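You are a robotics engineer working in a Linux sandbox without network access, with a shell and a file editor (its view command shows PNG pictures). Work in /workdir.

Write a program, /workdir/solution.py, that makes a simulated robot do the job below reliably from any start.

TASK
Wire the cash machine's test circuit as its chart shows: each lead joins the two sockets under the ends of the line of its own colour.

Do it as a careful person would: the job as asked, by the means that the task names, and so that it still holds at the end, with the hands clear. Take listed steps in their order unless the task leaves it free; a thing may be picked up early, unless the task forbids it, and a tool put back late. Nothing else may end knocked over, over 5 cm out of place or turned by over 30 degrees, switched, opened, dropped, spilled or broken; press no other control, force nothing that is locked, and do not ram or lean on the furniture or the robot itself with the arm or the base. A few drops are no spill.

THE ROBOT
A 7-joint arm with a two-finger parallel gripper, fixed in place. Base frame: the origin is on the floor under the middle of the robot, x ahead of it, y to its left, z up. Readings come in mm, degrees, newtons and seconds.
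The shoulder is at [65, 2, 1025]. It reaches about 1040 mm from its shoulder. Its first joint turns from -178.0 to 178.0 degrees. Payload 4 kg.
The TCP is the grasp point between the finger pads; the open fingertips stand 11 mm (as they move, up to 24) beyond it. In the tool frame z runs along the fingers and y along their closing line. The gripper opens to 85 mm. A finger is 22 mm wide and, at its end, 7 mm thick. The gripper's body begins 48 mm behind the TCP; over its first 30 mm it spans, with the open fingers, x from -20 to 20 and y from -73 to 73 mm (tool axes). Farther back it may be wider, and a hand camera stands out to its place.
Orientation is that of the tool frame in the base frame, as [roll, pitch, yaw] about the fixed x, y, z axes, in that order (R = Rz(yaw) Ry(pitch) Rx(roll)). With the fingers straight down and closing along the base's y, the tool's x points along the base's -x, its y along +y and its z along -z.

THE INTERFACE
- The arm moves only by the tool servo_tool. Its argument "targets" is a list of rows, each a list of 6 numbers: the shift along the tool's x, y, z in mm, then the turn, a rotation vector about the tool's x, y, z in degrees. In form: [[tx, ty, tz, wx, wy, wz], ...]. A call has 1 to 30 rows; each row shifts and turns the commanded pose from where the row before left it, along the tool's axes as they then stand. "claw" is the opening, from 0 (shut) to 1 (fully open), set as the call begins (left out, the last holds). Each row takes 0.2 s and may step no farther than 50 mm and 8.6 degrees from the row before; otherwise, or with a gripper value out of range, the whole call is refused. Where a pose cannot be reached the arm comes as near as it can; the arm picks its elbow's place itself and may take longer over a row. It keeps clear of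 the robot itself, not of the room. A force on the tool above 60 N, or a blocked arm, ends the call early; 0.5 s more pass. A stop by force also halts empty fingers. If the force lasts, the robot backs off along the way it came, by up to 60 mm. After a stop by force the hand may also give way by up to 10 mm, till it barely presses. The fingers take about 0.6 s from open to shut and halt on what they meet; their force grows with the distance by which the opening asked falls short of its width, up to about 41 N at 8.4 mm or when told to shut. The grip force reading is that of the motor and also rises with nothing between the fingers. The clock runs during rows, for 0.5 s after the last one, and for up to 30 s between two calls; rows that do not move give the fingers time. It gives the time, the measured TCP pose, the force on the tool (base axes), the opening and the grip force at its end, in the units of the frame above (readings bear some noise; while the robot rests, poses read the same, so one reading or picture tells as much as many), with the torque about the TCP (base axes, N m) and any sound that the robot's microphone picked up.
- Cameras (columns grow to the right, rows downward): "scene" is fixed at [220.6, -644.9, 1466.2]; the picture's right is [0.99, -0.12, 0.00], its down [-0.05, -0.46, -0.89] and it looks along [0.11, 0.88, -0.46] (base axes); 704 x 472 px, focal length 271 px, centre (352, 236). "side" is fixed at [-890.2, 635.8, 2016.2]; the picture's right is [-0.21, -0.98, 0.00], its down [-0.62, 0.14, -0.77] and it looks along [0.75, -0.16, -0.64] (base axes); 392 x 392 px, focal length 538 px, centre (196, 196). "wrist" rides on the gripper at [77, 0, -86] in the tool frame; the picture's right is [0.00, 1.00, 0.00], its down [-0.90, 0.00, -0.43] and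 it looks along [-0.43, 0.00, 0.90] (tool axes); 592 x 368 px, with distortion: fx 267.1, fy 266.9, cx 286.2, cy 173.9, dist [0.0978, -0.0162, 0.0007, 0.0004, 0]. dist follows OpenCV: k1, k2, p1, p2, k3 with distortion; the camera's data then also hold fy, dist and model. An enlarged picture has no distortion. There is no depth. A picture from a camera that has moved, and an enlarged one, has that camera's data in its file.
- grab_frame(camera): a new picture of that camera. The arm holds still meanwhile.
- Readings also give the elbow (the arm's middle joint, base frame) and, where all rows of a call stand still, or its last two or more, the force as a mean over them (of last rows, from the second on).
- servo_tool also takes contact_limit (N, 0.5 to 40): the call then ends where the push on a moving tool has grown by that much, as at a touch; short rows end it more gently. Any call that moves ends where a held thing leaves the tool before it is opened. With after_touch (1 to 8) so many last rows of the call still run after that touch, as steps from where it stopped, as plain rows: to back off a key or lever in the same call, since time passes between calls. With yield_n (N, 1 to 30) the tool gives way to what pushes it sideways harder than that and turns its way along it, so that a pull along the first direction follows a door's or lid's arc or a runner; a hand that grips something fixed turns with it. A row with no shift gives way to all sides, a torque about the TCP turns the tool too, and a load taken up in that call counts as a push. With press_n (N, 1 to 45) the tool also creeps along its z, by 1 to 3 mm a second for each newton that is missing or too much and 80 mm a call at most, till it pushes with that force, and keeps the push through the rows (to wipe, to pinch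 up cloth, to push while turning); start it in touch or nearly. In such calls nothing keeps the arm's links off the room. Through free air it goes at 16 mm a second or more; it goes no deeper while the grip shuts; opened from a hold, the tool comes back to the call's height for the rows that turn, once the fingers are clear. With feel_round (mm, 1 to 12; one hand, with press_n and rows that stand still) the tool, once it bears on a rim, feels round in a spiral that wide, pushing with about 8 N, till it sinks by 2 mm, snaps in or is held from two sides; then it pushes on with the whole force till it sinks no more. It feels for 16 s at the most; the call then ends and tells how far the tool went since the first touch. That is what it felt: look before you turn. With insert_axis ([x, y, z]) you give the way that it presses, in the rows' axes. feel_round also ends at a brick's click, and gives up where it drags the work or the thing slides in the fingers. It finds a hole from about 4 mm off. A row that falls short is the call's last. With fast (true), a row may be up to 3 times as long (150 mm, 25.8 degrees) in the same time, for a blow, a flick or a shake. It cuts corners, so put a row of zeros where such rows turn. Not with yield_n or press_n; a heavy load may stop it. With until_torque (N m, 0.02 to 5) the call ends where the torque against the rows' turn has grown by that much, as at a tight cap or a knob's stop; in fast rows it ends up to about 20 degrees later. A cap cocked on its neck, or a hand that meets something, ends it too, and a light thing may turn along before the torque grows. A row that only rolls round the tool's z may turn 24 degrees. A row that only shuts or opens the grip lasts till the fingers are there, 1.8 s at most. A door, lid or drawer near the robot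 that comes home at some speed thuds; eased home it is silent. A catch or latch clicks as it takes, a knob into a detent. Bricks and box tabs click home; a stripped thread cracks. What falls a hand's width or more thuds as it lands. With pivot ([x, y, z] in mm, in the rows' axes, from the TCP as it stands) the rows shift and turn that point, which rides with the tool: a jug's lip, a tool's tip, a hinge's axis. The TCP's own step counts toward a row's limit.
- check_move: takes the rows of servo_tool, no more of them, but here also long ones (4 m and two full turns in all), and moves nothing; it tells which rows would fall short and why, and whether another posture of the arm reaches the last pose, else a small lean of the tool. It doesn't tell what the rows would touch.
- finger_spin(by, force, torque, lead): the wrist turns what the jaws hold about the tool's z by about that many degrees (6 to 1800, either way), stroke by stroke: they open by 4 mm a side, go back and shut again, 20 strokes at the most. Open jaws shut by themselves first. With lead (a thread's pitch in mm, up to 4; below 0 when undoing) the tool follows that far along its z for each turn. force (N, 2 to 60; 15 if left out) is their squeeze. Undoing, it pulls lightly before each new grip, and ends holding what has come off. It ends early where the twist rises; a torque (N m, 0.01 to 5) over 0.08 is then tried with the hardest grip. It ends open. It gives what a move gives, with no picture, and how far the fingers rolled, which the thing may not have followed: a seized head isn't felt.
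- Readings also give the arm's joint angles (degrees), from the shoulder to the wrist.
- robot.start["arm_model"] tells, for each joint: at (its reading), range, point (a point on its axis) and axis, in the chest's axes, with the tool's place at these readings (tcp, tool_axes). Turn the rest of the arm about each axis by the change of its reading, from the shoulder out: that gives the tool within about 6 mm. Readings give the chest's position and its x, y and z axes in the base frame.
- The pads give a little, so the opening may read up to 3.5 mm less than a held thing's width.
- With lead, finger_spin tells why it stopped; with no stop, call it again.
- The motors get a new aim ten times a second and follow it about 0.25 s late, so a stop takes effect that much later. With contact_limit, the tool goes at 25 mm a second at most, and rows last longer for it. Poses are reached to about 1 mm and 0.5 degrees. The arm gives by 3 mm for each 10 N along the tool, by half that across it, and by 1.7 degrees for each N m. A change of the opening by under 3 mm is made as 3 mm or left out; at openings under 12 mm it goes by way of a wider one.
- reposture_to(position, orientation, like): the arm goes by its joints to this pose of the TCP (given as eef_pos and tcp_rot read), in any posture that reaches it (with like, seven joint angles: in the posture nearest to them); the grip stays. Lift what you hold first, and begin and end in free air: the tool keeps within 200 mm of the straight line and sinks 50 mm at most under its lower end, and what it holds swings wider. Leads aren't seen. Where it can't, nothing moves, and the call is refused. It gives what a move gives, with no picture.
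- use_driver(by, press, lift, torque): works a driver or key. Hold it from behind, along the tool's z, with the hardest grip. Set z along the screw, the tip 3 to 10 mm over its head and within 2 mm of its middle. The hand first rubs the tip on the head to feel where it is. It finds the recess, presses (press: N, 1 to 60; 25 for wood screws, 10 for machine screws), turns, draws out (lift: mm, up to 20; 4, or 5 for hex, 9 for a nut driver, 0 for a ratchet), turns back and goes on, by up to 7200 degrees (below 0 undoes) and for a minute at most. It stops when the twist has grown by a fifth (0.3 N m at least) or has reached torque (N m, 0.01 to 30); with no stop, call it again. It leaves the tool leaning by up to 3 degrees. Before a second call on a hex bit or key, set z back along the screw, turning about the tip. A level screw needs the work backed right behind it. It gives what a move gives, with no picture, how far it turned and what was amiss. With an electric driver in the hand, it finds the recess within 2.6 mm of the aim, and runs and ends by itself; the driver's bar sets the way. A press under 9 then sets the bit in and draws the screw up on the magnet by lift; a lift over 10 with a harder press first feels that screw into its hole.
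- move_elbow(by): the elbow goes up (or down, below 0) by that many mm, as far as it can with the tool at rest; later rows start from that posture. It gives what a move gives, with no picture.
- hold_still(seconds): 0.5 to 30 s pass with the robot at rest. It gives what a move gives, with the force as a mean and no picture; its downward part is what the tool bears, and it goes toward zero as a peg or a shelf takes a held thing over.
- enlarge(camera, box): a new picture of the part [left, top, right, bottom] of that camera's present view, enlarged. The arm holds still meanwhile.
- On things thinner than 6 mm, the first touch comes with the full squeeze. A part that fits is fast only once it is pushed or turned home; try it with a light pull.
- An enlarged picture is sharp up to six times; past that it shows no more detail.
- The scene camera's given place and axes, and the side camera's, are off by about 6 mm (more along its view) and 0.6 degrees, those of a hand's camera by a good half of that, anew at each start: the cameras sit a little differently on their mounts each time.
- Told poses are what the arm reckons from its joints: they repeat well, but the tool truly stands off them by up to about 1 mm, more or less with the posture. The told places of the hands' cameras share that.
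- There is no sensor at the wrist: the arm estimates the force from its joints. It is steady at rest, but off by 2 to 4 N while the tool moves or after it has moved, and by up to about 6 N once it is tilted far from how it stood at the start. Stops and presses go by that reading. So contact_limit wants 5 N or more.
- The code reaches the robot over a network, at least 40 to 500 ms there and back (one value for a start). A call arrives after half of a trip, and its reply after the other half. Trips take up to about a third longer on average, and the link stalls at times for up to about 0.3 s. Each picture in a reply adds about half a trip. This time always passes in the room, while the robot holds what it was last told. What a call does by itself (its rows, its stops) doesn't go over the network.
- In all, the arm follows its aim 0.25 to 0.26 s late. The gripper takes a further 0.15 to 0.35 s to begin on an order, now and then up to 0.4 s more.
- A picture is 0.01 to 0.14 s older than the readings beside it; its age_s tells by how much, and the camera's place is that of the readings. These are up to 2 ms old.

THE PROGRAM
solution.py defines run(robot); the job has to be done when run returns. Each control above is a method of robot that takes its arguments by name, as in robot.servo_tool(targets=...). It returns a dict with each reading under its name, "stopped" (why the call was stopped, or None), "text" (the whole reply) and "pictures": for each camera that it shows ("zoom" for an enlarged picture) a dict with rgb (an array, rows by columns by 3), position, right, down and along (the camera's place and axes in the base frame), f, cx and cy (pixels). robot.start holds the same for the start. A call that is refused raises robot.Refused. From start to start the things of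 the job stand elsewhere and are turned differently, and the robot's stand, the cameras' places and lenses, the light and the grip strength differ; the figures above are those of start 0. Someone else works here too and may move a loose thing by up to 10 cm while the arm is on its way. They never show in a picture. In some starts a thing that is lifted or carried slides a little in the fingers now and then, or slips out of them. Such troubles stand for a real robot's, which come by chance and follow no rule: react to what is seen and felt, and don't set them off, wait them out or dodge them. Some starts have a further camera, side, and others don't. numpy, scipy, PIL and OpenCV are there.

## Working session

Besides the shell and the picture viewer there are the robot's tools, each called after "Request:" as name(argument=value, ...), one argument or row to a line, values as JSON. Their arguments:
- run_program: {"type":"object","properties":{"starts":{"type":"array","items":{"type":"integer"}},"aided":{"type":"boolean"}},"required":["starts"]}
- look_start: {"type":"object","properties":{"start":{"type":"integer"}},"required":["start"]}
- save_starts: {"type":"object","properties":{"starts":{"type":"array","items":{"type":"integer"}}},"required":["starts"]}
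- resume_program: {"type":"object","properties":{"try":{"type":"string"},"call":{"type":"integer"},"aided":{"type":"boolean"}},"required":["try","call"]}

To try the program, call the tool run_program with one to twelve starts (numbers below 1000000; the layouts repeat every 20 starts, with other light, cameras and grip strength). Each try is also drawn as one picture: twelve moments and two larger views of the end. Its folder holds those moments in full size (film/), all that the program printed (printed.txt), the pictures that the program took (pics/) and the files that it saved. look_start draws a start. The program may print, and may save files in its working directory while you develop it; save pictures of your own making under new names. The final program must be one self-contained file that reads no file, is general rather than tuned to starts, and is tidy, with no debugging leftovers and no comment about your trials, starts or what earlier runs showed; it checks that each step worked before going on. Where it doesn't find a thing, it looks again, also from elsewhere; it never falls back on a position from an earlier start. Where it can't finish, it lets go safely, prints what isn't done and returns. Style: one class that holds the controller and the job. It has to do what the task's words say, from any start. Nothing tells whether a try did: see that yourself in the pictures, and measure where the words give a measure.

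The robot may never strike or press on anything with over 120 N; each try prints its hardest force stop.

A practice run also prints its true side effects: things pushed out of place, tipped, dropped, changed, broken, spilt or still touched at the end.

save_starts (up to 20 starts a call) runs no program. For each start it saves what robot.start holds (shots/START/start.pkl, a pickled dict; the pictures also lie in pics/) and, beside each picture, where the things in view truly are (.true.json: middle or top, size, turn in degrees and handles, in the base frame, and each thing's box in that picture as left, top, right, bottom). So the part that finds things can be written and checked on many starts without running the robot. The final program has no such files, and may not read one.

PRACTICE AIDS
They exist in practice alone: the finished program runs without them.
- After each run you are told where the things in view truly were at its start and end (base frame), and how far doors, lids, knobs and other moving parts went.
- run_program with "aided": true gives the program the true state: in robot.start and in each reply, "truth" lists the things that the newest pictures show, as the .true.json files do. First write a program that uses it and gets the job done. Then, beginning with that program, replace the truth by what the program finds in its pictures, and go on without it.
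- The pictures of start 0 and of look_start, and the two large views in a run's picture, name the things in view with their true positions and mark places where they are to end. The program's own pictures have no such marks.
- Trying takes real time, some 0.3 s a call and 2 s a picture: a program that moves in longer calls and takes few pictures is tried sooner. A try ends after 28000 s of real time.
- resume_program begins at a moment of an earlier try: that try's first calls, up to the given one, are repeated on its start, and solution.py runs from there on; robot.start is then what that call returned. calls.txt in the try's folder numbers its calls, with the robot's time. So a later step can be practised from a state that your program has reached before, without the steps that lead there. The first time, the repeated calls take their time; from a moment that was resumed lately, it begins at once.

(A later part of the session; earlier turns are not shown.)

```bash
cd /workdir; ls; ls w runs; cat w/main.py
```

```text
pics
runs
shots
solution.py
start0
w
runs:
002_start11
003_start0
004_start0
005_start0
006_start0
007_start0
007_start9
008_start0
008_start12
008_start18
008_start9
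009_start0
009_start17
010_start0
010_start1
010_start10
010_start11
010_start12
010_start13
010_start14
010_start15
010_start16
010_start17
010_start18
010_start19
010_start2
010_start3
010_start4
010_start5
010_start6
010_start7
010_start8
010_start9
011_start7
012_start10
012_start11
012_start12
012_start13
012_start14
012_start15
012_start16
012_start17
012_start18
012_start19
013_start10
014_start5
015_start0
015_start1
015_start2
015_start3
015_start4
015_start6
015_start7
015_start8
015_start9

w:
a1.py
a2.py
a3.py
a4.py
a5.py
a6.py
a7.py
a8.py
b1.py
b2.py
base.py
cal.pkl
d1.py
d2.py
dev.py
kin.py
lib.py
m.png
main.py
mont.py
p1.py
scenes.png
v.py
v2.py
wrists.png
"""Wire the test circuit as its chart shows."""
from collections import Counter, namedtuple

import cv2
import numpy as np
from scipy.optimize import least_squares
from scipy.spatial.transform import Rotation

# The rig's frame has its origin on the board under the middle of the socket row, x along the row
# to the right, y into the panel and z up.  A heading is a turn about z; 0 faces the panel.
# Lengths are in mm and angles in degrees.
EX, EY, EZ = np.eye(3)
PITCH, SOCKET_Z = 48.0, 30.0
SOCKETS = np.array([[(k - 3.5) * PITCH, 0.0, SOCKET_Z] for k in range(8)])
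CHART_DOTS = SOCKETS + [0.0, 56.0, 49.5]
BUTTON = np.array([48.0, 28.0, 62.0])
BOARD_LOW, BOARD_HIGH, BOARD_THICKNESS = np.array([-415.0, -148.0]), np.array([415.0, 65.0]), 16.0
BENCH_Z, SHOULDER_X = 755.0, 60.0
COLOURS = ("red", "yellow", "blue", "black")

# Fixed things as (x from, x to, y from, y to, top): the panel, its parts, the chart and the wall.
FIXTURES = ((-200, 200, 0, 60, 48), (-200, 200, 12, 60, 70), (-205, 205, 54, 62, 165), (-900, 900, 110, 900, 900))
# The nearly shut hand in layers, as (behind, ahead, half width, height over the fingertips).
HAND = ((11, 11, 23.5, 0), (14, 14, 47, 40), (20, 20, 66, 60), (97, 54, 40, 108))
FINGER_REACH, NARROW, CAMERA = 24.0, 20.0, np.array([77.0, 0.0, -86.0])

# A plug's place is the middle of its body, and it heads the way its pin points.
PLUG_RADIUS, HALF_BODY, PIN, TAIL = 6.0, 14.0, 14.0, 24.0
GRIP_BACK, GRIP_ABOVE = 2.5, 18.3
SURVEY_Z, HOVER_ABOVE, CARRY_Z, LANE_Y = 240.0, 94.0, 75.0, -75.0

Plug = namedtuple("Plug", "score colour at heading")
Sheet = namedtuple("Sheet", "points step maps")     # colour maps of a level rectangle, seen from above


class Stuck(Exception):
    """The job can't go on."""


def turn_z(angle):
    return Rotation.from_euler("z", angle, degrees=True).as_matrix()


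def ahead(heading):
    return np.array([-np.sin(np.radians(heading)), np.cos(np.radians(heading)), 0.0])


def wrap(angle):
    return (angle + 180) % 360 - 180


def ramp(value, low, high):
    return np.clip((value - low) / (high - low), 0, 1)


def tool_axes(heading):
    """Fingers straight down, the tool's -x along the heading."""
    return turn_z(heading) @ np.array([[0.0, -1.0, 0.0], [-1.0, 0.0, 0.0], [0.0, 0.0, -1.0]])


def project(view, points):
    """Pixels of points."""
    q = (np.asarray(points, float) - view["at"]) @ view["axes"].T
    depth = np.maximum(q[..., 2], 1.0)
    x, y = np.clip(q[..., 0] / depth, -2, 2), np.clip(q[..., 1] / depth, -2, 2)
    k1, k2, p1, p2, _ = view["dist"]
    r2 = x * x + y * y
    gain = 1 + r2 * (k1 + k2 * np.minimum(r2, 2.0))
    x, y = (x * gain + 2 * p1 * x * y + p2 * (r2 + 2 * x * x),
            y * gain + p1 * (r2 + 2 * y * y) + 2 * p2 * x * y)
    lens = view["lens"]
    return np.stack([lens[0, 2] + lens[0, 0] * x, lens[1, 2] + lens[1, 1] * y], -1)


def cast(view, pixels, level):
    """Where the rays of pixels come down to a level."""
    flat = cv2.undistortPoints(np.asarray(pixels, float).reshape(-1, 1, 2), view["lens"], view["dist"])[:, 0]
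    rays = np.c_[flat, np.ones(len(flat))] @ view["axes"]
    return view["at"] + rays * ((level - view["at"][2]) / rays[:, 2])[:, None]


def sample(image, pixels):
    pixels = pixels.astype(np.float32)
    return cv2.remap(image, pixels[..., 0], pixels[..., 1], cv2.INTER_LINEAR)


def grid(centre, across, down, width, height, step):
    """Points of a rectangle about a centre, as rows and columns."""
    a = np.arange(-round(width / 2 / step), round(width / 2 / step) + 1) * step
    b = np.arange(-round(height / 2 / step), round(height / 2 / step) + 1) * step
    return centre + a[None, :, None] * across + b[:, None, None] * down


def strip(centre, heading, length, width, step=1.0):
    """Points of a level rectangle whose rows follow one another along a heading."""
    return grid(centre, ahead(heading - 90), ahead(heading), width, length, step)


def corners(low, high):
    return np.array([[x, y, z] for x in (low[0], high[0]) for y in (low[1], high[1]) for z in (low[2], high[2])], float)


def read(sheet, image, points):
    """The values that an image of a sheet has at points."""
    return sample(image, (points - sheet.points[0, 0])[..., :2] * [1, -1] / sheet.step)


def peak(score):
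    """The row and column of an image's highest hill, between pixels."""
    rows, columns = np.indices(score.shape)
    row, column = np.unravel_index(score.argmax(), score.shape)
    weight = np.clip(score - score.max() + 0.03, 0, None) * (np.hypot(rows - row, columns - column) < 8)
    return np.average(rows, weights=weight), np.average(columns, weights=weight)


def find_ring(view, centre, reach):
    """The middle of the white socket ring near a point of the panel's face, and how well it matches."""
    step = 0.25
    radius = np.linalg.norm(grid(np.zeros(3), EX, EZ, 20, 20, step / 4), axis=2)
    ring = np.select([radius < 2.3, radius < 3, radius < 7.6, radius < 8.2], [0.15, 0.6, 1.0, 0.1], 0.45)
    ring = cv2.GaussianBlur(ring.astype(np.float32), (0, 0), 1.2 / step)[::4, ::4].copy()
    patch = sample(view["rgb"], project(view, grid(centre, EX, -EZ, 20 + 2 * reach, 20 + 2 * reach, step)))
    score = cv2.matchTemplate(patch[..., 2].astype(np.float32), ring, cv2.TM_CCOEFF_NORMED)
    row, column = peak(score)
    return centre + (column * step - reach) * EX - (row * step - reach) * EZ, score.max()


def colour_maps(patch, wood, step):
    """How much each pixel of a patch looks like each lead, judged against the board's wood."""
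    smooth = cv2.GaussianBlur(patch.astype(np.float32), (0, 0), 0.4 / step)
    red, green, blue = cv2.split(np.log((smooth + 3) / wood).astype(np.float32))
    maps = {"red": ramp(red - green, 0.25, 0.55), "blue": ramp(blue - red, 0.65, 1.15)}
    maps["yellow"] = ramp(green - blue, 0.35, 0.7) * (1 - maps["red"])
    bright = np.maximum(red, green)
    shade = cv2.morphologyEx(bright, cv2.MORPH_CLOSE, np.ones((int(22 / step) | 1,) * 2)) - bright
    coloured = cv2.dilate(np.maximum.reduce(list(maps.values())), np.ones((int(3 / step) | 1,) * 2))
    maps["black"] = ramp(shade, 0.4, 0.75) * ramp(blue - red, -0.2, 0.0) * (1 - coloured)
    return {colour: image.astype(np.float32) for colour, image in maps.items()}


def plug_template(heading, step):
    """Weights that reward a body with its cable behind it and bare ground beside and ahead of it."""
    local = grid(np.zeros(3), EX, -EY, 70, 70, step) @ turn_z(heading)
    aside, along = abs(local[..., 0]), local[..., 1]

    def box(back, front, inner, outer):
        inside = np.minimum.reduce([along - back, front - along, aside - inner, outer - aside])
        inside = ramp(inside, -step / 2, step / 2)
        return inside / inside.sum()

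    return (box(-15.5, 16.5, -9, 6) - 0.7 * box(-16, 16, 7, 11) - 0.5 * box(17, 23, -9, 6)
            + 0.4 * box(-34, -17, -9, 2) - 0.3 * box(-26, -17, 5, 9)).astype(np.float32)


def match_plugs(sheet, colour, headings, count):
    """The places in a sheet, best first, that look most like a plug of a colour."""
    scores = np.array([cv2.filter2D(sheet.maps[colour], -1, plug_template(heading, sheet.step),
                                    borderType=cv2.BORDER_CONSTANT) for heading in headings])
    best, plugs = scores.max(0), []
    for _ in range(count):
        row, column = peak(best)
        heading = headings[scores[:, round(row), round(column)].argmax()]
        at = sheet.points[0, 0] + sheet.step * (column * EX - row * EY)
        plugs.append(Plug(float(best.max()), colour, at, wrap(heading)))
        cv2.circle(best, (round(column), round(row)), round(12 / sheet.step), 0, -1)
    return plugs


def trace_cable(sheet, plug):
    """Points of the cable from a plug's tail on, 5 mm apart, each with its heading toward the plug."""
    point, heading, cable, blind = plug.at - TAIL * ahead(plug.heading), plug.heading, [], 0
    bends = np.arange(-36, 37, 4)
    while len(cable) < 44 and blind < 4:
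        rays = np.array([point - np.arange(3, 15)[:, None] * ahead(heading + bend) for bend in bends])
        support = read(sheet, cv2.GaussianBlur(sheet.maps[plug.colour], (0, 0), 1.2 / sheet.step), rays).mean(1)
        heading += bends[(support - 0.002 * abs(bends)).argmax()]
        point = point - 5 * ahead(heading)
        blind = blind + 1 if support.max() < 0.25 else 0
        cable.append((point, heading))
    return cable[:len(cable) - blind]


def clutter(sheet, centre, heading, inner):
    """How much of any lead lies where the fingers would come down, from that far off their middle outward."""
    anything = np.maximum.reduce(list(sheet.maps.values()))
    outer = NARROW / 2 + 8.5
    return sum(read(sheet, anything, strip(centre + side * (inner + outer) / 2 * ahead(heading - 90),
                                           heading, 24, outer - inner)).mean() for side in (-1, 1))


def ground(point):
    """The level of the board, or of the shelf beside it, under a point."""
    return 0.0 if (BOARD_LOW - 3 < point[:2]).all() and (point[:2] < BOARD_HIGH + 3).all() else -BOARD_THICKNESS


def clearance(point, heading):
    """The room between the fixtures and a hand whose fingertips are down at a point."""
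    room = np.inf
    for behind, before, half_width, height in HAND:
        layer = strip(point + (before - behind) / 2 * ahead(heading), heading, behind + before, 2 * half_width, 3.0)
        x, y = layer[..., 0], layer[..., 1]
        for x0, x1, y0, y1, top in FIXTURES:
            if ground(point) + height < top:
                room = min(room, np.hypot(x - np.clip(x, x0, x1), y - np.clip(y, y0, y1)).min())
    return room


def grip_point(plug):
    return plug.at - GRIP_BACK * ahead(plug.heading)


def at_height(point, z):
    return np.array([point[0], point[1], z], float)


class Wiring:
    def __init__(self, robot):
        self.robot = robot
        self.reading = robot.start
        self.rig = np.zeros(4)          # x, y, z and turn of the rig's frame in the base frame
        self.cam_error = np.zeros(6)    # shift and turn of the hand camera, in its own axes
        self.aim = self.base_pose()     # the commanded pose
        self.heading = 0.0              # the commanded heading, counted through whole turns
        self.wood = None                # the board's colour
        self.chart = []                 # the colour that belongs in each socket
        self.seated = set()             # the sockets that hold their plug
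        self.board = None               # the newest sheet of the whole board
        self.setbacks = Counter()       # failed steps of each lead since its last success

    # ---- frames and pictures

    def base_pose(self):
        return (np.array(self.reading["eef_pos"], float),
                Rotation.from_euler("xyz", self.reading["tcp_rot"], degrees=True).as_matrix())

    def to_base(self, place, axes):
        turn = turn_z(self.rig[3])
        return turn @ place + self.rig[:3], turn @ axes

    def to_rig(self, place, axes):
        turn = turn_z(self.rig[3])
        return turn.T @ (place - self.rig[:3]), turn.T @ axes

    def place(self):
        """The measured place of the tool in the rig's frame."""
        return self.to_rig(*self.base_pose())[0]

    def view(self, picture, rig=None, cam_error=None):
        """A picture with its camera's corrected place and axes in the rig's frame."""
        rig = self.rig if rig is None else rig
        error = self.cam_error if cam_error is None else cam_error
        axes = np.array([picture["right"], picture["down"], picture["along"]], float)
        at = np.array(picture["position"], float) + error[:3] @ axes
        axes = Rotation.from_rotvec(error[3:], degrees=True).as_matrix() @ axes
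        turn = turn_z(rig[3])
        lens = np.array([[picture["f"], 0, picture["cx"] - 0.5],
                         [0, picture.get("fy", picture["f"]), picture["cy"] - 0.5], [0, 0, 1.0]])
        return {"at": (at - rig[:3]) @ turn, "axes": axes @ turn, "lens": lens, "rgb": picture["rgb"],
                "dist": np.array(picture.get("dist", np.zeros(5)), float)}

    def hand_view(self):
        """The hand camera as it stands now, without a new picture."""
        first = self.robot.start["pictures"]["wrist"]
        start_axes = Rotation.from_euler("xyz", self.robot.start["tcp_rot"], degrees=True).as_matrix()
        place, axes = self.base_pose()
        turn = axes @ start_axes.T
        moved = {key: turn @ first[key] for key in ("right", "down", "along")}
        moved["position"] = place + turn @ (first["position"] - np.array(self.robot.start["eef_pos"]))
        return self.view({**first, **moved})

    def photo(self, points):
        """A picture from the hand camera, enlarged as far as still holds the points."""
        hand = self.hand_view()
        pixels = project(hand, points).reshape(-1, 2)
        size = np.array(hand["rgb"].shape[1::-1])
        low, high = np.clip(pixels.min(0), 0, size), np.clip(pixels.max(0), 0, size)
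        half = size / 2 * np.clip(((high - low) / size).max(), 1 / 6, 0.98)
        middle = np.clip((low + high) / 2, half, size - half)
        box = [int(round(v)) for v in (*(middle - half), *(middle + half))]
        return self.robot.enlarge(camera="wrist", box=box)["pictures"]["zoom"]

    def sheet(self, centre, width, depth, step, blanked=()):
        """Photograph a level rectangle; the hand, the panel and the plugs in the blanked sockets count as bare."""
        points = grid(centre, EX, -EY, width, depth, step)
        place, axes = self.to_rig(*self.base_pose())
        local = (points - place) @ axes - CAMERA
        fingertip = FINGER_REACH - 13 * (self.reading["gripper_width"] / 85) ** 2
        seen = -local[..., 0] / local[..., 2] < (CAMERA[0] - 13) / (fingertip - CAMERA[2])
        view = self.view(self.photo(points[seen][::7]))
        shown = np.ones(view["rgb"].shape[:2], np.float32)
        boxes = [corners((x0, y0, 0), (x1, y1, top)) for x0, x1, y0, y1, top in FIXTURES[:3] if centre[2] < SOCKET_Z]
        boxes += [corners(SOCKETS[k] - [8, 30, 8], SOCKETS[k] + [8, 0, 8]) for k in blanked]
< truncated lines 383-598 >
...   (144, -30, 65, 0, (6, 7)), (130, -65, 100, 50, range(4, 8))])
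        self.fit_cameras(pictures, board_z, 10)
        if self.fit_cameras(pictures, board_z, 4) > 0.8:
            raise Stuck("the sockets couldn't be measured")

    def read_chart(self):
        """The colours of the line ends over the sockets: two of each."""
        for spot in ([0, -20, SURVEY_Z], [0, -5, 215], [40, -10, 270], [-40, -10, 270]):
            self.fly(np.array(spot, float), 0, opening=85)
            points = grid(CHART_DOTS.mean(0), EX, -EZ, 390, 44, 0.5)
            view = self.view(self.photo(points[::8, ::8]))
            maps = colour_maps(sample(view["rgb"], project(view, points)), self.wood, 0.5)
            row, columns = len(points) // 2, np.round((CHART_DOTS[:, 0] - points[0, 0, 0]) / 0.5).astype(int)
            dots = [{c: maps[c][row - 6:row + 7, k - 6:k + 7].mean() for c in COLOURS} for k in columns]
            self.chart = [max(dot, key=dot.get) for dot in dots]
            if all(max(dot.values()) > 0.5 for dot in dots) and all(self.chart.count(c) == 2 for c in COLOURS):
                return
        raise Stuck("the chart couldn't be read")

    # ---- finding the plugs

    def open_sockets(self, colour):
        return [k for k, wanted in enumerate(self.chart) if wanted == colour and k not in self.seated]

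    def survey(self):
        """Photograph the whole board; gives the loose plugs of each unfinished lead."""
        points = grid(np.array([0, -60, PLUG_RADIUS]), EX, -EY, 920, 260, 1.0)
        self.board = Sheet(points, 1.0, {c: np.zeros(points.shape[:2], np.float32) for c in COLOURS})
        found = []
        for x in (0, -270, 270) if self.wood is None else sorted((-270, 0, 270), reverse=self.place()[0] > 0):
            self.fly(np.array([x, -70, SURVEY_Z]), 0, opening=85)
            if self.reading["joint angles"][2] > 60:
                self.raise_elbow()
            part = self.sheet(np.array([x, -60, PLUG_RADIUS]), 380, 260, 1.0, self.seated)
            own = np.clip(np.round(points[0, :, 0] / 270), -1, 1) * 270 == x
            for colour in COLOURS:
                self.board.maps[colour][:, own] = read(part, part.maps[colour], points[:, own])
                if self.open_sockets(colour):
                    found += match_plugs(part, colour, np.arange(0, 360, 10), 3)
        plugs = {colour: [] for colour in COLOURS}
        for plug in sorted(found, key=lambda p: -p.score):
            same = plugs[plug.colour]
            if (plug.score > 0.7 and len(same) < len(self.open_sockets(plug.colour))
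                    and all(np.linalg.norm(plug.at - other.at) > 14 for other in same)):
                same.append(plug._replace(at=plug.at + ground(plug.at) * EZ))
        return plugs

    def look_down(self, point, heading):
        """A fine sheet of the surroundings of a point, from over it with the fingers ready; None if out of reach."""
        if not self.fly(point + HOVER_ABOVE * EZ, heading, opening=NARROW):
            return None
        return self.sheet(point, 90, 90, 0.5, self.seated if point[2] < SOCKET_Z else ())

    @staticmethod
    def bare_distance(sheet):
        """An image of the distance to the nearest lead."""
        bare = np.maximum.reduce(list(sheet.maps.values())) < 0.6
        return cv2.distanceTransform(bare.astype(np.uint8), cv2.DIST_L2, 5) * sheet.step

    def grippable(self, sheet, plug):
        point = grip_point(plug)
        return (self.hand_heading(point, plug.heading) is not None and clearance(point, plug.heading) > 3
                and clutter(sheet, point, plug.heading, PLUG_RADIUS + 3) < 0.06)

    def choose(self, plugs):
        """The plug to take next and its socket."""
        options = []
        for colour, own in plugs.items():
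            sockets = self.open_sockets(colour)
            if len(own) == 2:
                right = ahead(own[0].heading - 90) + ahead(own[1].heading - 90)
                own = sorted(own, key=lambda plug: plug.at @ right)
            span = [SOCKETS[k, 0] for k, wanted in enumerate(self.chart) if wanted == colour]
            buried = sum(span[0] - 30 < other.at[0] < span[1] + 30
                         for c in COLOURS if c != colour for other in plugs[c])
            for plug, socket in zip(own, sockets):
                way = abs(plug.at[0] - SOCKETS[socket, 0])
                cost = (2 * buried + 3 * (not self.grippable(self.board, plug)) - way / 300
                        + 10 * len(sockets) + 4 * self.setbacks[colour] + 5 * (len(own) < len(sockets)))
                options.append((cost, plug, socket))
        return min(options, key=lambda option: option[0])[1:] if options else (None, None)

    def open_place(self, plug, cable=()):
        """Where, near to its place, a plug would lie free on the board: as a place and a heading."""
        maps = {colour: image.copy() for colour, image in self.board.maps.items()}
        for point in [plug.at + s * ahead(plug.heading) for s in (-15, 0, 12)] + [point for point, _ in cable]:
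            maps[plug.colour][np.linalg.norm((self.board.points - point)[..., :2], axis=2) < 13] = 0
        bare = self.bare_distance(self.board._replace(maps=maps))
        spots = grid(np.array([0, -95, PLUG_RADIUS]), EX, EY, 760, 50, 10).reshape(-1, 1, 3)
        options = []
        for heading in {plug.heading * share for share in (1.0, 0.75, 0.5)}:
            room = read(self.board, bare, spots + np.arange(-24, 25, 8)[:, None] * ahead(heading)).min(1)
            way = np.linalg.norm(spots[:, 0] - plug.at, axis=1)
            cost = way + 0.3 * abs(heading - plug.heading) + abs(heading) * (abs(heading) > 95) - 8 * np.minimum(room, 30)
            for k, wanted in enumerate(self.chart):
                if wanted == plug.colour and k in self.seated:
                    cost += 3 * np.maximum(np.linalg.norm(spots[:, 0] - SOCKETS[k], axis=1) - 220, 0)
            options.append((cost.min(), spots[cost.argmin(), 0], heading))
        return min(options, key=lambda option: option[0])[1:]

    # ---- handling

    def pinch(self, point, heading, z):
        """Lower the open fingers round a point until the tool is at height z, and shut them; gives the opening."""
        self.go((at_height(point, z + 18), heading), step=25)
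        self.settle(at_height(point, z + 18), heading, 1.3)
        self.go((at_height(point, z), heading), step=3, contact_limit=6)
        if self.place()[2] > z + 2.5:
            return None
        self.set_fingers(0)
        return self.reading["gripper_width"]

    def let_go(self):
        """Open the fingers where they are and lift them clear."""
        self.set_fingers(NARROW)
        self.go((self.place() + 20 * EZ, self.heading), step=10)
        self.go((at_height(self.place(), 110), self.heading))

    def set_down(self, point, heading):
        """Carry what is held to a point, lower it to the board and let go."""
        here = self.place()
        self.go((at_height(point, here[2]), heading), step=15)
        self.go((at_height(point, FINGER_REACH + 1.5), heading), step=4, contact_limit=6)
        self.let_go()

    def free(self, plug):
        """Take a plug that can't be gripped by its cable, and lay it in the open."""
        cable, options = trace_cable(self.board, plug), []
        for number, (point, along) in enumerate(cable):
            for heading in (wrap(along), wrap(along + 180)):
                if number > 0 and abs(self.wrist_angle(point, heading)) < 165 and clearance(point, heading) > 5:
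                    cost = number + 100 * clutter(self.board, point, heading, 5) + abs(heading) / 60
                    options.append((cost + 3 * self.setbacks[plug.colour] * np.random.rand(), number, heading))
        for _, number, heading in sorted(options)[:3]:
            point = at_height(cable[number][0], ground(cable[number][0]) + 2)
            sheet = self.look_down(point, heading)
            if sheet is None:
                continue
            image = cv2.GaussianBlur(sheet.maps[plug.colour], (0, 0), 3)
            lines = [(point + aside * ahead(heading - 90), heading + turn)
                     for aside in np.arange(-9, 9.1, 0.5) for turn in (-15, -8, 0, 8, 15)]
            support = [read(sheet, image, strip(middle, turned, 20, 0)).mean() for middle, turned in lines]
            if max(support) < 0.4:
                return False
            point = lines[np.argmax(support)][0]
            width = self.pinch(point, heading, ground(point) + FINGER_REACH + 0.3)
            if width is None or not 1 < width < 6:
                self.let_go()
                return False
            at, turned = self.open_place(plug, cable[:number + 6])
            goal = at + turn_z(turned - plug.heading) @ (point - plug.at)
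            goal[:2] = np.clip(goal[:2], BOARD_LOW + 10, [BOARD_HIGH[0] - 10, -55])
            turned = heading + turned - plug.heading
            angle = self.wrist_angle(goal, turned)
            self.go((at_height(point, FINGER_REACH + 28), heading), step=10)
            self.go((at_height([point[0], min(point[1], -55)], FINGER_REACH + 28), heading), step=15)
            self.set_down(goal, turned - angle + np.clip(angle, -168, 168))
            return True
        return False

    def in_hand(self, colour, below):
        """How far ahead of the tool the held plug's middle is, if its axis is so far below; None if it isn't seen."""
        place, axes = self.to_rig(*self.base_pose())
        step = 0.25
        points = grid(place + (below - PLUG_RADIUS) * axes[:, 2] - 14 * axes[:, 0], axes[:, 1], -axes[:, 0], 8, 36, step)
        view = self.view(self.photo(np.r_[points[::8, 0], [place + below * axes[:, 2] + 30 * axes[:, 0]]]))
        patch = sample(view["rgb"], project(view, points))
        if colour == "black":
            red = np.log((patch[..., 0] + 3.0) / self.wood[0])
            image = ramp(-red, -np.percentile(red, 80) + 0.35, -np.percentile(red, 80) + 0.7)
        else:
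            image = colour_maps(patch, self.wood, step)[colour]
        profile = image.mean(1)
        edge = np.convolve(profile, np.r_[-np.ones(16), np.ones(16)] / 16, "valid")
        if edge.max() < 0.4:
            return None
        return 14 - 18 + (edge.argmax() + 15.5) * step - HALF_BODY

    def push_home(self, socket, forward, below):
        """Push the held plug, which sits so far ahead of the tool and below it, into a socket."""
        touch = SOCKETS[socket] + [0, -(forward + HALF_BODY + PIN), below]
        for limit in (22, 26, 32):
            depth = self.place()[1] - touch[1]
            line = touch if depth < 3 else self.place() - depth * EY
            self.go((line + max(depth, -3) * EY, 0), (line + (PIN + limit * 0.6) * EY, 0), step=3, contact_limit=limit)
            depth, snapped = self.place()[1] - touch[1], "snap" in str(self.reading.get("heard"))
            if snapped or depth > PIN - 1:
                self.go((self.place(), 0))
                return True
            if depth < 3:
                self.go((touch - 3 * EY, 0))
                self.settle(touch - 3 * EY, 0, 1.5)
                self.servo([[0.0] * 6] * 5, press_n=22, feel_round=5, insert_axis=[-1, 0, 0])
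                self.aim = self.base_pose()
                if self.place()[1] - touch[1] < 3:
                    return False
        return False

    def plug_in(self, plug, socket):
        """Grip a lying plug, carry it before its socket and push it home."""
        point = grip_point(plug)
        heading = self.hand_heading(point, plug.heading)
        width = self.pinch(point, heading, plug.at[2] + GRIP_ABOVE)
        if width is None or abs(width - 2 * PLUG_RADIUS) > 1.5:
            self.let_go()
            return False
        below = self.place()[2] - plug.at[2]
        self.go((at_height(point, CARRY_Z), heading), step=15)
        taken = self.in_hand(plug.colour, below)
        before = SOCKETS[socket] + [0, -(GRIP_BACK + HALF_BODY + PIN + 12), below]
        self.go(([point[0], min(point[1], LANE_Y), CARRY_Z], heading), ([before[0], LANE_Y, CARRY_Z], 0),
                (at_height(before, CARRY_Z), 0), (before, 0), step=20)
        forward = self.in_hand(plug.colour, below)
        if self.reading["gripper_width"] < 9:
            self.let_go()
            return False
        if forward is not None and abs(forward - GRIP_BACK) < 5:
            self.settle(before, 0, 1.0)
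            if self.push_home(socket, forward, below):
                self.let_go()
                return True
            self.go((before, 0), step=5)
        self.go((at_height(before, CARRY_Z), 0))
        at, heading = self.open_place(plug._replace(at=at_height(before, PLUG_RADIUS), heading=0.0))
        self.set_down(at, heading)
        return False

    def check_socket(self, socket):
        """Look whether a socket holds its plug right home, pushing it further if it stands out."""
        home = SOCKETS[socket] - HALF_BODY * EY
        self.seated.discard(socket)
        for _ in range(3):
            sheet = self.look_down(home - GRIP_BACK * EY, 0)
            if sheet is None:
                continue
            plug = match_plugs(sheet, self.chart[socket], np.arange(-6, 7, 3), 1)[0]
            if plug.score < 0.7 or abs(plug.at[0] - home[0]) > 3 or plug.at[1] < home[1] - PIN:
                return False
            if plug.at[1] > home[1] - 1.5:
                self.seated.add(socket)
                return True
            if self.pinch(grip_point(plug._replace(heading=0)), 0, SOCKET_Z + GRIP_ABOVE):
                self.push_home(socket, plug.at[1] - self.place()[1], self.place()[2] - SOCKET_Z)
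            self.let_go()
        return False

    # ---- the job

    def advance(self):
        """Look at the board and do the next step: plug one end in, or lay it free."""
        plug, socket = self.choose(self.survey())
        if plug is None:
            return
        self.setbacks[plug.colour] += 1
        if self.grippable(self.board, plug):
            point = grip_point(plug)
            sheet = self.look_down(point, self.hand_heading(point, plug.heading))
            if sheet is not None:
                near = match_plugs(sheet, plug.colour, plug.heading + np.arange(-20, 21, 2), 1)[0]
                if near.score < 0.8 or np.linalg.norm(near.at - plug.at) > 15:
                    return
                if self.grippable(sheet, near):
                    if self.plug_in(near, socket) and self.check_socket(socket):
                        self.setbacks[plug.colour] = 0
                    return
        self.free(plug)

    def wire(self):
        self.find_rig()
        self.calibrate()
        self.read_chart()
        for _ in range(40):
            if len(self.seated) < len(SOCKETS):
                self.advance()
            elif all([self.check_socket(k) for k in range(len(SOCKETS))]):
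                break
        self.fly(np.array([0, -90, SURVEY_Z]), 0, opening=85)


def run(robot):
    Wiring(robot).wire()
```

```bash
cd /workdir; cat w/dev.py; cat w/v.py; cat w/v2.py; cat w/b2.py
```

```text
import pickle, time, traceback
_LOG=[]; _TXT=[]
def _f(v):
    if isinstance(v,Plug): return '%s%.2f(%.1f,%.1f,%.0f)h%.0f'%(v.colour,v.score,*v.at,v.heading)
    if isinstance(v,Sheet): return 'sheet'
    if isinstance(v,np.ndarray): return str(np.round(v,1).tolist())
    if isinstance(v,(float,np.floating)): return '%.1f'%v
    if isinstance(v,dict): return '{'+' '.join(_f(x) for x in v.values() if x)+'}'
    if isinstance(v,(list,tuple)): return '['+' '.join(_f(x) for x in v[:8])+']'
    return str(v)
class _Spy:
    def __init__(s,r): s.r=r; s.start=r.start; s.Refused=r.Refused; s.n=0; s.job=None
    def __getattr__(s,name):
        def call(**k):
            s.n+=1; o=getattr(s.r,name)(**k)
            if name in('enlarge','grab_frame'): return o
            j=s.job; old=j.reading; j.reading=o
            extra=[l for l in o['text'].split('\n') if l.split(':')[0] not in ('time_s','eef_pos','tcp_rot','force','moment','gripper_width','grip_force','joint angles','elbow','chest position','chest axes')]
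            _TXT.append('    #%d %s %s t%.0f p%s aim%s h%.0f F%s w%.1f j%s %s'%(s.n,name[:6],{a:b for a,b in k.items() if a in('claw','contact_limit','feel_round')} or '',o['time_s'],_f(j.place()),_f(j.to_rig(*j.aim)[0]),j.heading,_f(np.array(o['force'])@turn_z(j.rig[3])),o['gripper_width'],[round(o['joint angles'][q]) for q in(2,6)],' | '.join(extra)[:260]))
            j.reading=old
            return o
        return call
def _spy(name):
    f=getattr(Wiring,name)
    def g(s,*a,**k):
        if name in('free','plug_in','push_home','check_socket','set_down'): _TXT.append('> %s %s'%(name,_f(a)))
        r=f(s,*a,**k)
        if name=='photo':
            import sys
            _LOG.append(dict(n=s.robot.n,who=[sys._getframe(q).f_code.co_name for q in(1,2,3,4)],pic=r,reading=s.reading,rig=s.rig,cam=s.cam_error,wood=s.wood,seated=set(s.seated),heading=s.heading))
        elif name=='sheet': _LOG[-1]['args']=[set(x) if isinstance(x,set) else x for x in a]
        else:
            _TXT.append('< #%d %s %s = %s'%(s.robot.n,name,_f(a) if name not in('choose','fit_cameras') else '',_f(r)))
            if name in('in_hand',): _LOG[-1]['args']=a; _LOG[-1]['out']=r
        return r
    setattr(Wiring,name,g)
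for _n in 'photo sheet survey choose free plug_in push_home check_socket in_hand pinch open_place fit_cameras touch_board set_down'.split():
    if hasattr(Wiring,_n): _spy(_n)
_mp=match_plugs
def match_plugs(sheet,c,h,n):
    r=_mp(sheet,c,h,n)
    if n==1: _TXT.append('  match %s clutter %.2f'%(_f(r[0]),clutter(sheet,grip_point(r[0]),r[0].heading,PLUG_RADIUS+3)))
    return r
def run(robot):
    spy=_Spy(robot); j=spy.job=Wiring(spy)
    try: j.wire()
    except Exception: print(traceback.format_exc()[-700:])
    L=[t for t in _TXT if t.startswith('<')]
    print('seated',len(j.seated),''.join(c[:3]+' ' for c in j.chart),{k:'%d/%d'%(sum(t.split()[2]==k and t.endswith('True') for t in L),sum(t.split()[2]==k for t in L)) for k in('survey','free','plug_in','push_home','check_socket')},'feel',sum('feel_round' in t for t in _TXT),'cpu %.0f'%time.process_time())
    open('log.txt','w').write('\n'.join(_TXT)+'\n'); pickle.dump((robot.start,_LOG),open('log.pkl','wb'))
"""python3 v.py RUN [from to]: mosaics of the surveys;  python3 v.py RUN pics a b : raw pictures with call numbers a..b"""
import sys,pickle; sys.path.insert(0,'/workdir/w')
from main import *
np.set_printoptions(suppress=True,linewidth=200)
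class R: pass
def load(run):
    start,L=pickle.load(open(f'/workdir/runs/{run}/log.pkl','rb')); r=R(); r.start=start; return Wiring(r),L
def restore(j,e):
    j.reading,j.rig,j.cam_error,j.wood,j.seated,j.heading=e['reading'],e['rig'],e['cam'],e['wood'],e['seated'],e['heading']; j.photo=lambda pts:e['pic']
def tile(ims,n):
    h=max(a.shape[0] for a in ims); w=max(a.shape[1] for a in ims)
    ims=[np.pad(a,((0,h-a.shape[0]+3),(0,w-a.shape[1]+3),(0,0))) for a in ims]
    while len(ims)%n: ims.append(ims[0]*0)
    cv2.imwrite('/workdir/w/m.png',np.vstack([np.hstack(ims[k:k+n]) for k in range(0,len(ims),n)])[:,:,::-1])
def vis(maps): return np.clip(sum(maps[c][...,None]*np.array(k) for c,k in zip(COLOURS,[(255,0,0),(255,255,0),(0,100,255),(255,255,255)]))+30,0,255).astype(np.uint8)
def mosaics(j,L,a=0,b=9999,maps=False):
    S=[e for e in L if 'survey' in e['who'][:3]]; ims=[]
    G=grid(np.array([0,-70,6.]),EX,-EY,920,280,1.0)
    for k in range(0,len(S)-2,3):
        if not a<=S[k+2]['n']<=b: continue
        out=np.zeros(G.shape,np.uint8)
        for e in S[k:k+3]:
            restore(j,e); x=e['args'][0][0]; own=np.clip(np.round(G[0,:,0]/270),-1,1)*270==x
            if maps: sh=j.sheet(*e['args']); out[:,own]=read(sh,vis(sh.maps),G[:,own])
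            else: out[:,own]=sample(e['pic']['rgb'],project(j.view(e['pic']),G[:,own]))
        cv2.putText(out,'#%d'%e['n'],(5,22),0,.7,(0,255,0),2); ims.append(out)
    return ims
if __name__=='__main__':
    j,L=load(sys.argv[1]); A=sys.argv[2:]
    if A and A[0]=='pics':
        ims=[]
        for e in L:
            if int(A[1])<=e['n']<=int(A[2]) and 'survey' not in e['who'][:3]:
                a=cv2.resize(e['pic']['rgb'][::-1,::-1],(444,276),interpolation=cv2.INTER_AREA); cv2.putText(a,'#%d %s'%(e['n'],e['who'][0][:7]+' '+e['who'][2][:7]),(5,18),0,.55,(0,255,0),2); ims.append(a)
        tile(ims,4)
    else: tile(mosaics(j,L,*map(int,A)),2)
"""python3 v2.py run:first:count ... : mosaics"""
from v import *
ims=[]
for a in sys.argv[1:]:
    run,f,n=a.split(':'); j,L=load(run); M=mosaics(j,L)[int(f):int(f)+int(n)]
    for m in M: cv2.putText(m,run[4:],(90,22),0,.6,(0,255,0),2)
    ims+=[cv2.resize(m,None,fx=.68,fy=.68,interpolation=cv2.INTER_AREA) for m in M]
tile(ims,3)
from v import *
ims=[]
for run,k,x in [('014_start5',1,-270),('015_start6',1,-270),('015_start4',1,-270),('015_start3',1,-270),('015_start9',30,0),('015_start8',6,0),('015_start2',7,0),('015_start9',1,270)]:
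    j,L=load(run); S=[e for e in L if 'survey' in e['who'][:3]][3*k:3*k+3]; e=[e for e in S if e['args'][0][0]==x][0]; restore(j,e)
    sh=j.sheet(*e['args']); rgb=sample(e['pic']['rgb'],project(j.view(e['pic']),sh.points))
    r,g,b=cv2.split(np.log((cv2.GaussianBlur(rgb.astype(np.float32),(0,0),.4)+3)/j.wood).astype(np.float32)); br=np.maximum(r,g)
    shade=cv2.morphologyEx(br,cv2.MORPH_CLOSE,np.ones((23,23)))-br
    G=lambda a:cv2.applyColorMap(np.clip(a*255,0,255).astype(np.uint8),cv2.COLORMAP_TURBO)[:,:,::-1]
    ims+=[rgb,G(shade/1.5),G(b-r+.4),vis(sh.maps)]
tile(ims,4)
```

```bash
cd /workdir; sed -n 240,470p w/main.py
```

```text
    def to_rig(self, place, axes):
        turn = turn_z(self.rig[3])
        return turn.T @ (place - self.rig[:3]), turn.T @ axes

    def place(self):
        """The measured place of the tool in the rig's frame."""
        return self.to_rig(*self.base_pose())[0]

    def view(self, picture, rig=None, cam_error=None):
        """A picture with its camera's corrected place and axes in the rig's frame."""
        rig = self.rig if rig is None else rig
        error = self.cam_error if cam_error is None else cam_error
        axes = np.array([picture["right"], picture["down"], picture["along"]], float)
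        at = np.array(picture["position"], float) + error[:3] @ axes
        axes = Rotation.from_rotvec(error[3:], degrees=True).as_matrix() @ axes
        turn = turn_z(rig[3])
        lens = np.array([[picture["f"], 0, picture["cx"] - 0.5],
                         [0, picture.get("fy", picture["f"]), picture["cy"] - 0.5], [0, 0, 1.0]])
        return {"at": (at - rig[:3]) @ turn, "axes": axes @ turn, "lens": lens, "rgb": picture["rgb"],
                "dist": np.array(picture.get("dist", np.zeros(5)), float)}

    def hand_view(self):
        """The hand camera as it stands now, without a new picture."""
        first = self.robot.start["pictures"]["wrist"]
        start_axes = Rotation.from_euler("xyz", self.robot.start["tcp_rot"], degrees=True).as_matrix()
        place, axes = self.base_pose()
        turn = axes @ start_axes.T
        moved = {key: turn @ first[key] for key in ("right", "down", "along")}
        moved["position"] = place + turn @ (first["position"] - np.array(self.robot.start["eef_pos"]))
        return self.view({**first, **moved})

    def photo(self, points):
        """A picture from the hand camera, enlarged as far as still holds the points."""
        hand = self.hand_view()
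        pixels = project(hand, points).reshape(-1, 2)
        size = np.array(hand["rgb"].shape[1::-1])
        low, high = np.clip(pixels.min(0), 0, size), np.clip(pixels.max(0), 0, size)
        half = size / 2 * np.clip(((high - low) / size).max(), 1 / 6, 0.98)
        middle = np.clip((low + high) / 2, half, size - half)
        box = [int(round(v)) for v in (*(middle - half), *(middle + half))]
        return self.robot.enlarge(camera="wrist", box=box)["pictures"]["zoom"]

    def sheet(self, centre, width, depth, step, blanked=()):
        """Photograph a level rectangle; the hand, the panel and the plugs in the blanked sockets count as bare."""
        points = grid(centre, EX, -EY, width, depth, step)
        place, axes = self.to_rig(*self.base_pose())
        local = (points - place) @ axes - CAMERA
        fingertip = FINGER_REACH - 13 * (self.reading["gripper_width"] / 85) ** 2
        seen = -local[..., 0] / local[..., 2] < (CAMERA[0] - 13) / (fingertip - CAMERA[2])
        view = self.view(self.photo(points[seen][::7]))
        shown = np.ones(view["rgb"].shape[:2], np.float32)
        boxes = [corners((x0, y0, 0), (x1, y1, top)) for x0, x1, y0, y1, top in FIXTURES[:3] if centre[2] < SOCKET_Z]
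        boxes += [corners(SOCKETS[k] - [8, 30, 8], SOCKETS[k] + [8, 0, 8]) for k in blanked]
        for box in boxes:
            cv2.fillConvexPoly(shown, cv2.convexHull(project(view, box).round().astype(np.int32)), 0)
        pixels = project(view, points)
        seen &= sample(shown, pixels) > 0.99
        patch = np.where(seen[..., None], sample(view["rgb"], pixels), 0)
        if self.wood is None:
            self.wood = np.median(patch[seen], axis=0) + 3
        seen = cv2.erode(seen.astype(np.uint8), np.ones((int(2 / step) | 1,) * 2))
        return Sheet(points, step, {c: image * seen for c, image in colour_maps(patch, self.wood, step).items()})

    # ---- moving

    def servo(self, rows, **options):
        """One servo call; False where the arm was stopped or fell short."""
        self.reading = self.robot.servo_tool(targets=rows, **options)
        if self.reading["stopped"] or "out of reach" in self.reading["text"]:
            self.aim = self.base_pose()
            return False
        return True

    def go(self, *stops, step=35.0, opening=None, **options):
        """Move through stops, each a place and a heading; False where the arm was stopped or fell short."""
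        place, axes = self.to_rig(*self.aim)
        self.heading += wrap(np.degrees(np.arctan2(-axes[1, 1], -axes[0, 1])) - self.heading)
        states = [np.array([*place, self.heading])]
        for place, heading in stops:
            goal = np.array([*place, heading], float)
            change = goal - states[-1]
            count = int(max(np.linalg.norm(change[:3]) / step, abs(change[3]) / 7)) + 1
            states += list(np.linspace(states[-1], goal, count + 1)[1:])
        if opening is not None:
            options["claw"] = opening / 85
        rows = []
        for number, state in enumerate(states[1:], 2):
            place, axes = self.to_base(state[:3], tool_axes(state[3]))
            spin = Rotation.from_matrix(self.aim[1].T @ axes).as_rotvec(degrees=True)
            parts = int(np.linalg.norm(spin) / 8) + 1
            rows += [[float(v) / parts for v in (*(self.aim[1].T @ (place - self.aim[0])), *spin)]] * parts
            self.aim, self.heading = (place, axes), state[3]
            if len(rows) >= 24 or number == len(states):
                if not self.servo(rows, **options):
                    return False
                rows = []
        return True

    def settle(self, place, heading, within):
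        """Bring the tool, in free air, to within so many mm of a place."""
        for _ in range(4):
            if np.linalg.norm(self.place() - place) < within:
                return True
            self.aim = self.base_pose()
            self.go((place, heading))
        return np.linalg.norm(self.place() - place) < 2 * within

    def fly(self, place, heading, opening):
        """Move the empty hand to a place: over the top of everything, unless the way lies before the panel."""
        here = self.place()
        low_way = max(here[1], place[1]) < -10 and abs(self.heading) + abs(heading) < 10
        height = max(here[2], place[2], 100 if low_way else 205)
        for _ in range(2):
            if self.go((at_height(self.place(), height), self.heading), (at_height(place, height), heading),
                       (place, heading), opening=opening):
                return self.settle(place, heading, 3.0)
            self.go((at_height(self.place(), SURVEY_Z), self.heading))
            self.raise_elbow()
        return False

    def set_fingers(self, opening):
        self.servo([[0.0] * 6], claw=opening / 85)
        self.servo([[0.0] * 6] * 2)

    def raise_elbow(self):
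        self.reading = self.robot.move_elbow(by=200)

    def wrist_angle(self, place, heading):
        """About what the last joint would read at a place and heading."""
        bearings = [np.degrees(np.arctan2(p[1], p[0] - SHOULDER_X))
                    for p in (self.base_pose()[0], self.to_base(place, np.eye(3))[0])]
        return self.reading["joint angles"][6] + heading - self.heading + bearings[0] - bearings[1]

    def hand_heading(self, place, heading):
        """The heading nearest to the given one that the wrist can take at a place, or None if that is far off."""
        for turned in sorted((wrap(heading) + turns for turns in (-360, 0, 360)), key=abs):
            angle = self.wrist_angle(place, turned)
            excess = angle - np.clip(angle, -170, 170)
            if abs(excess) < 10 and abs(turned) < 215:
                return turned - excess
        return None

    def reposture(self):
        """Take the posture with the wrist turned over, in which the last joint is at mid range for plugging."""
        bearing = self.rig[3] + 90
        _, axes = self.to_base(np.zeros(3), tool_axes(0))
        angles = Rotation.from_matrix(axes).as_euler("xyz", degrees=True).tolist()
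        for height in (360, 300, 420):
            for reach in (380, 400, 350, 420, 440):
                place = turn_z(bearing) @ [reach, 0, 0] + [SHOULDER_X, 0, self.rig[2] + height]
                try:
                    self.reading = self.robot.reposture_to(position=place.tolist(), orientation=angles,
                                                           like=[bearing + 45, 25, 55, 95, 150, -60, 30])
                except self.robot.Refused:
                    continue
                self.aim, self.heading = self.base_pose(), 0.0
                if not self.reading["stopped"]:
                    self.raise_elbow()
                    return True
        return False

    # ---- finding the rig and reading its chart

    def button_places(self, pictures):
        """Places in reach, best first, where pictures show something like the panel's green button."""
        found = []
        for picture in pictures:
            view = self.view(picture, np.zeros(4), np.zeros(6))
            red, green, blue = cv2.split(cv2.GaussianBlur(view["rgb"].astype(np.float32), (0, 0), 0.7))
            mask = (green > 1.12 * red) & (green > 1.6 * blue) & (green > 45)
            count, _, _, middles = cv2.connectedComponentsWithStats(mask.astype(np.uint8))
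            if count > 1:
                found += [p for p in cast(view, middles[1:], BENCH_Z + BUTTON[2]) if 400 < np.hypot(*p[:2]) < 900]
        return sorted(found, key=lambda p: -sum(np.linalg.norm(p - q) < 50 for q in found))

    def socket_row(self, picture):
        """The rig's frame from a row of eight evenly spaced white rings, or None."""
        view = self.view(picture)
        red, _, blue = cv2.split(cv2.GaussianBlur(view["rgb"].astype(np.float32), (0, 0), 1.0))
        paleness = (blue + 5) / (red + 5)
        ring = 16 * view["lens"][0, 0] / np.linalg.norm(view["at"])
        wood = cv2.medianBlur(np.clip(paleness * 160, 0, 255).astype(np.uint8), int(ring * 1.5) * 2 + 1) / 160
        mask = (paleness > 1.3 * wood) & (red > 0.6 * cv2.blur(red, (int(2 * ring),) * 2))
        _, _, stats, middles = cv2.connectedComponentsWithStats(mask.astype(np.uint8))
        fits = (stats[:, 4] > 0.1 * ring ** 2) & (stats[:, 2:4].max(1) < 1.7 * ring)
        if fits.sum() < 8:
            return None
        points = cast(view, middles[fits], SOCKET_Z)
        best, row = 4.0, None
        for a in points:
            for b in points[(points[:, 0] > a[0] + 150) & (abs(np.linalg.norm(points - a, axis=1) / PITCH - 7) < 2)]:
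                misses = np.linalg.norm(np.linspace(a, b, 8)[:, None] - points, axis=2).min(1)
                if np.sort(misses)[-2] < best:
                    best, row = np.sort(misses)[-2], np.array([a, b])
        if row is None:
            return None
        a, b = view["at"] + (row - view["at"]) * 7 * PITCH / np.linalg.norm(row[1] - row[0])
        origin, _ = self.to_base((a + b) / 2 - SOCKET_Z * EZ, np.eye(3))
        return np.array([*origin, self.rig[3] + np.degrees(np.arctan2(b[1] - a[1], b[0] - a[0]))])

    def find_rig(self):
        """Look for the socket row at each likely place of the button, then all round the robot."""
        places = self.button_places(self.robot.start["pictures"].values())[:3]
        places += [turn_z(bearing) @ [550, 0, 0] + SHOULDER_X * EX for bearing in (0, 25, 50, 75, -25, -50, -75)]
        for place in places:
            self.rig = np.array([0, 0, BENCH_Z, np.degrees(np.arctan2(place[1], place[0] - SHOULDER_X)) - 90])
            self.rig[:2] = (place - turn_z(self.rig[3]) @ BUTTON)[:2]
            if not self.reposture():
                continue
            for spot, half_width in (([0, -60, 260], 240), ([0, -110, 300], 400), ([0, -20, 300], 400)):
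                self.go((spot, 0), opening=85)
                rig = self.socket_row(self.photo(corners((-half_width, -90, 0), (half_width, 90, SOCKET_Z))))
                if rig is not None:
                    self.rig = rig
                    return
        raise Stuck("the panel with the sockets wasn't found")

    def fit_cameras(self, pictures, board_z, reach):
        """Fit the rig's frame and the hand camera's error to the rings in pictures; gives the mean miss."""
        sights = []
        for number, picture in enumerate(pictures):
            view = self.view(picture)
            for socket in SOCKETS:
                if (abs(project(view, socket) * 2 / view["rgb"].shape[1::-1] - 1) < 0.95).all():
                    middle, score = find_ring(view, socket, reach)
                    if score > 0.72:
                        sights.append((number, socket, project(view, middle)))
        if len(sights) < 2 * len(pictures):
            return np.inf

        def misses(x):
```

```bash
cd /workdir/w; python3 v2.py 015_start0:0:1 015_start1:0:1 015_start2:0:1 015_start3:0:1 015_start4:0:1 014_start5:0:1 015_start6:0:1 015_start7:0:1 015_start8:0:1 015_start9:0:1; nproc
```

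```text
2
```

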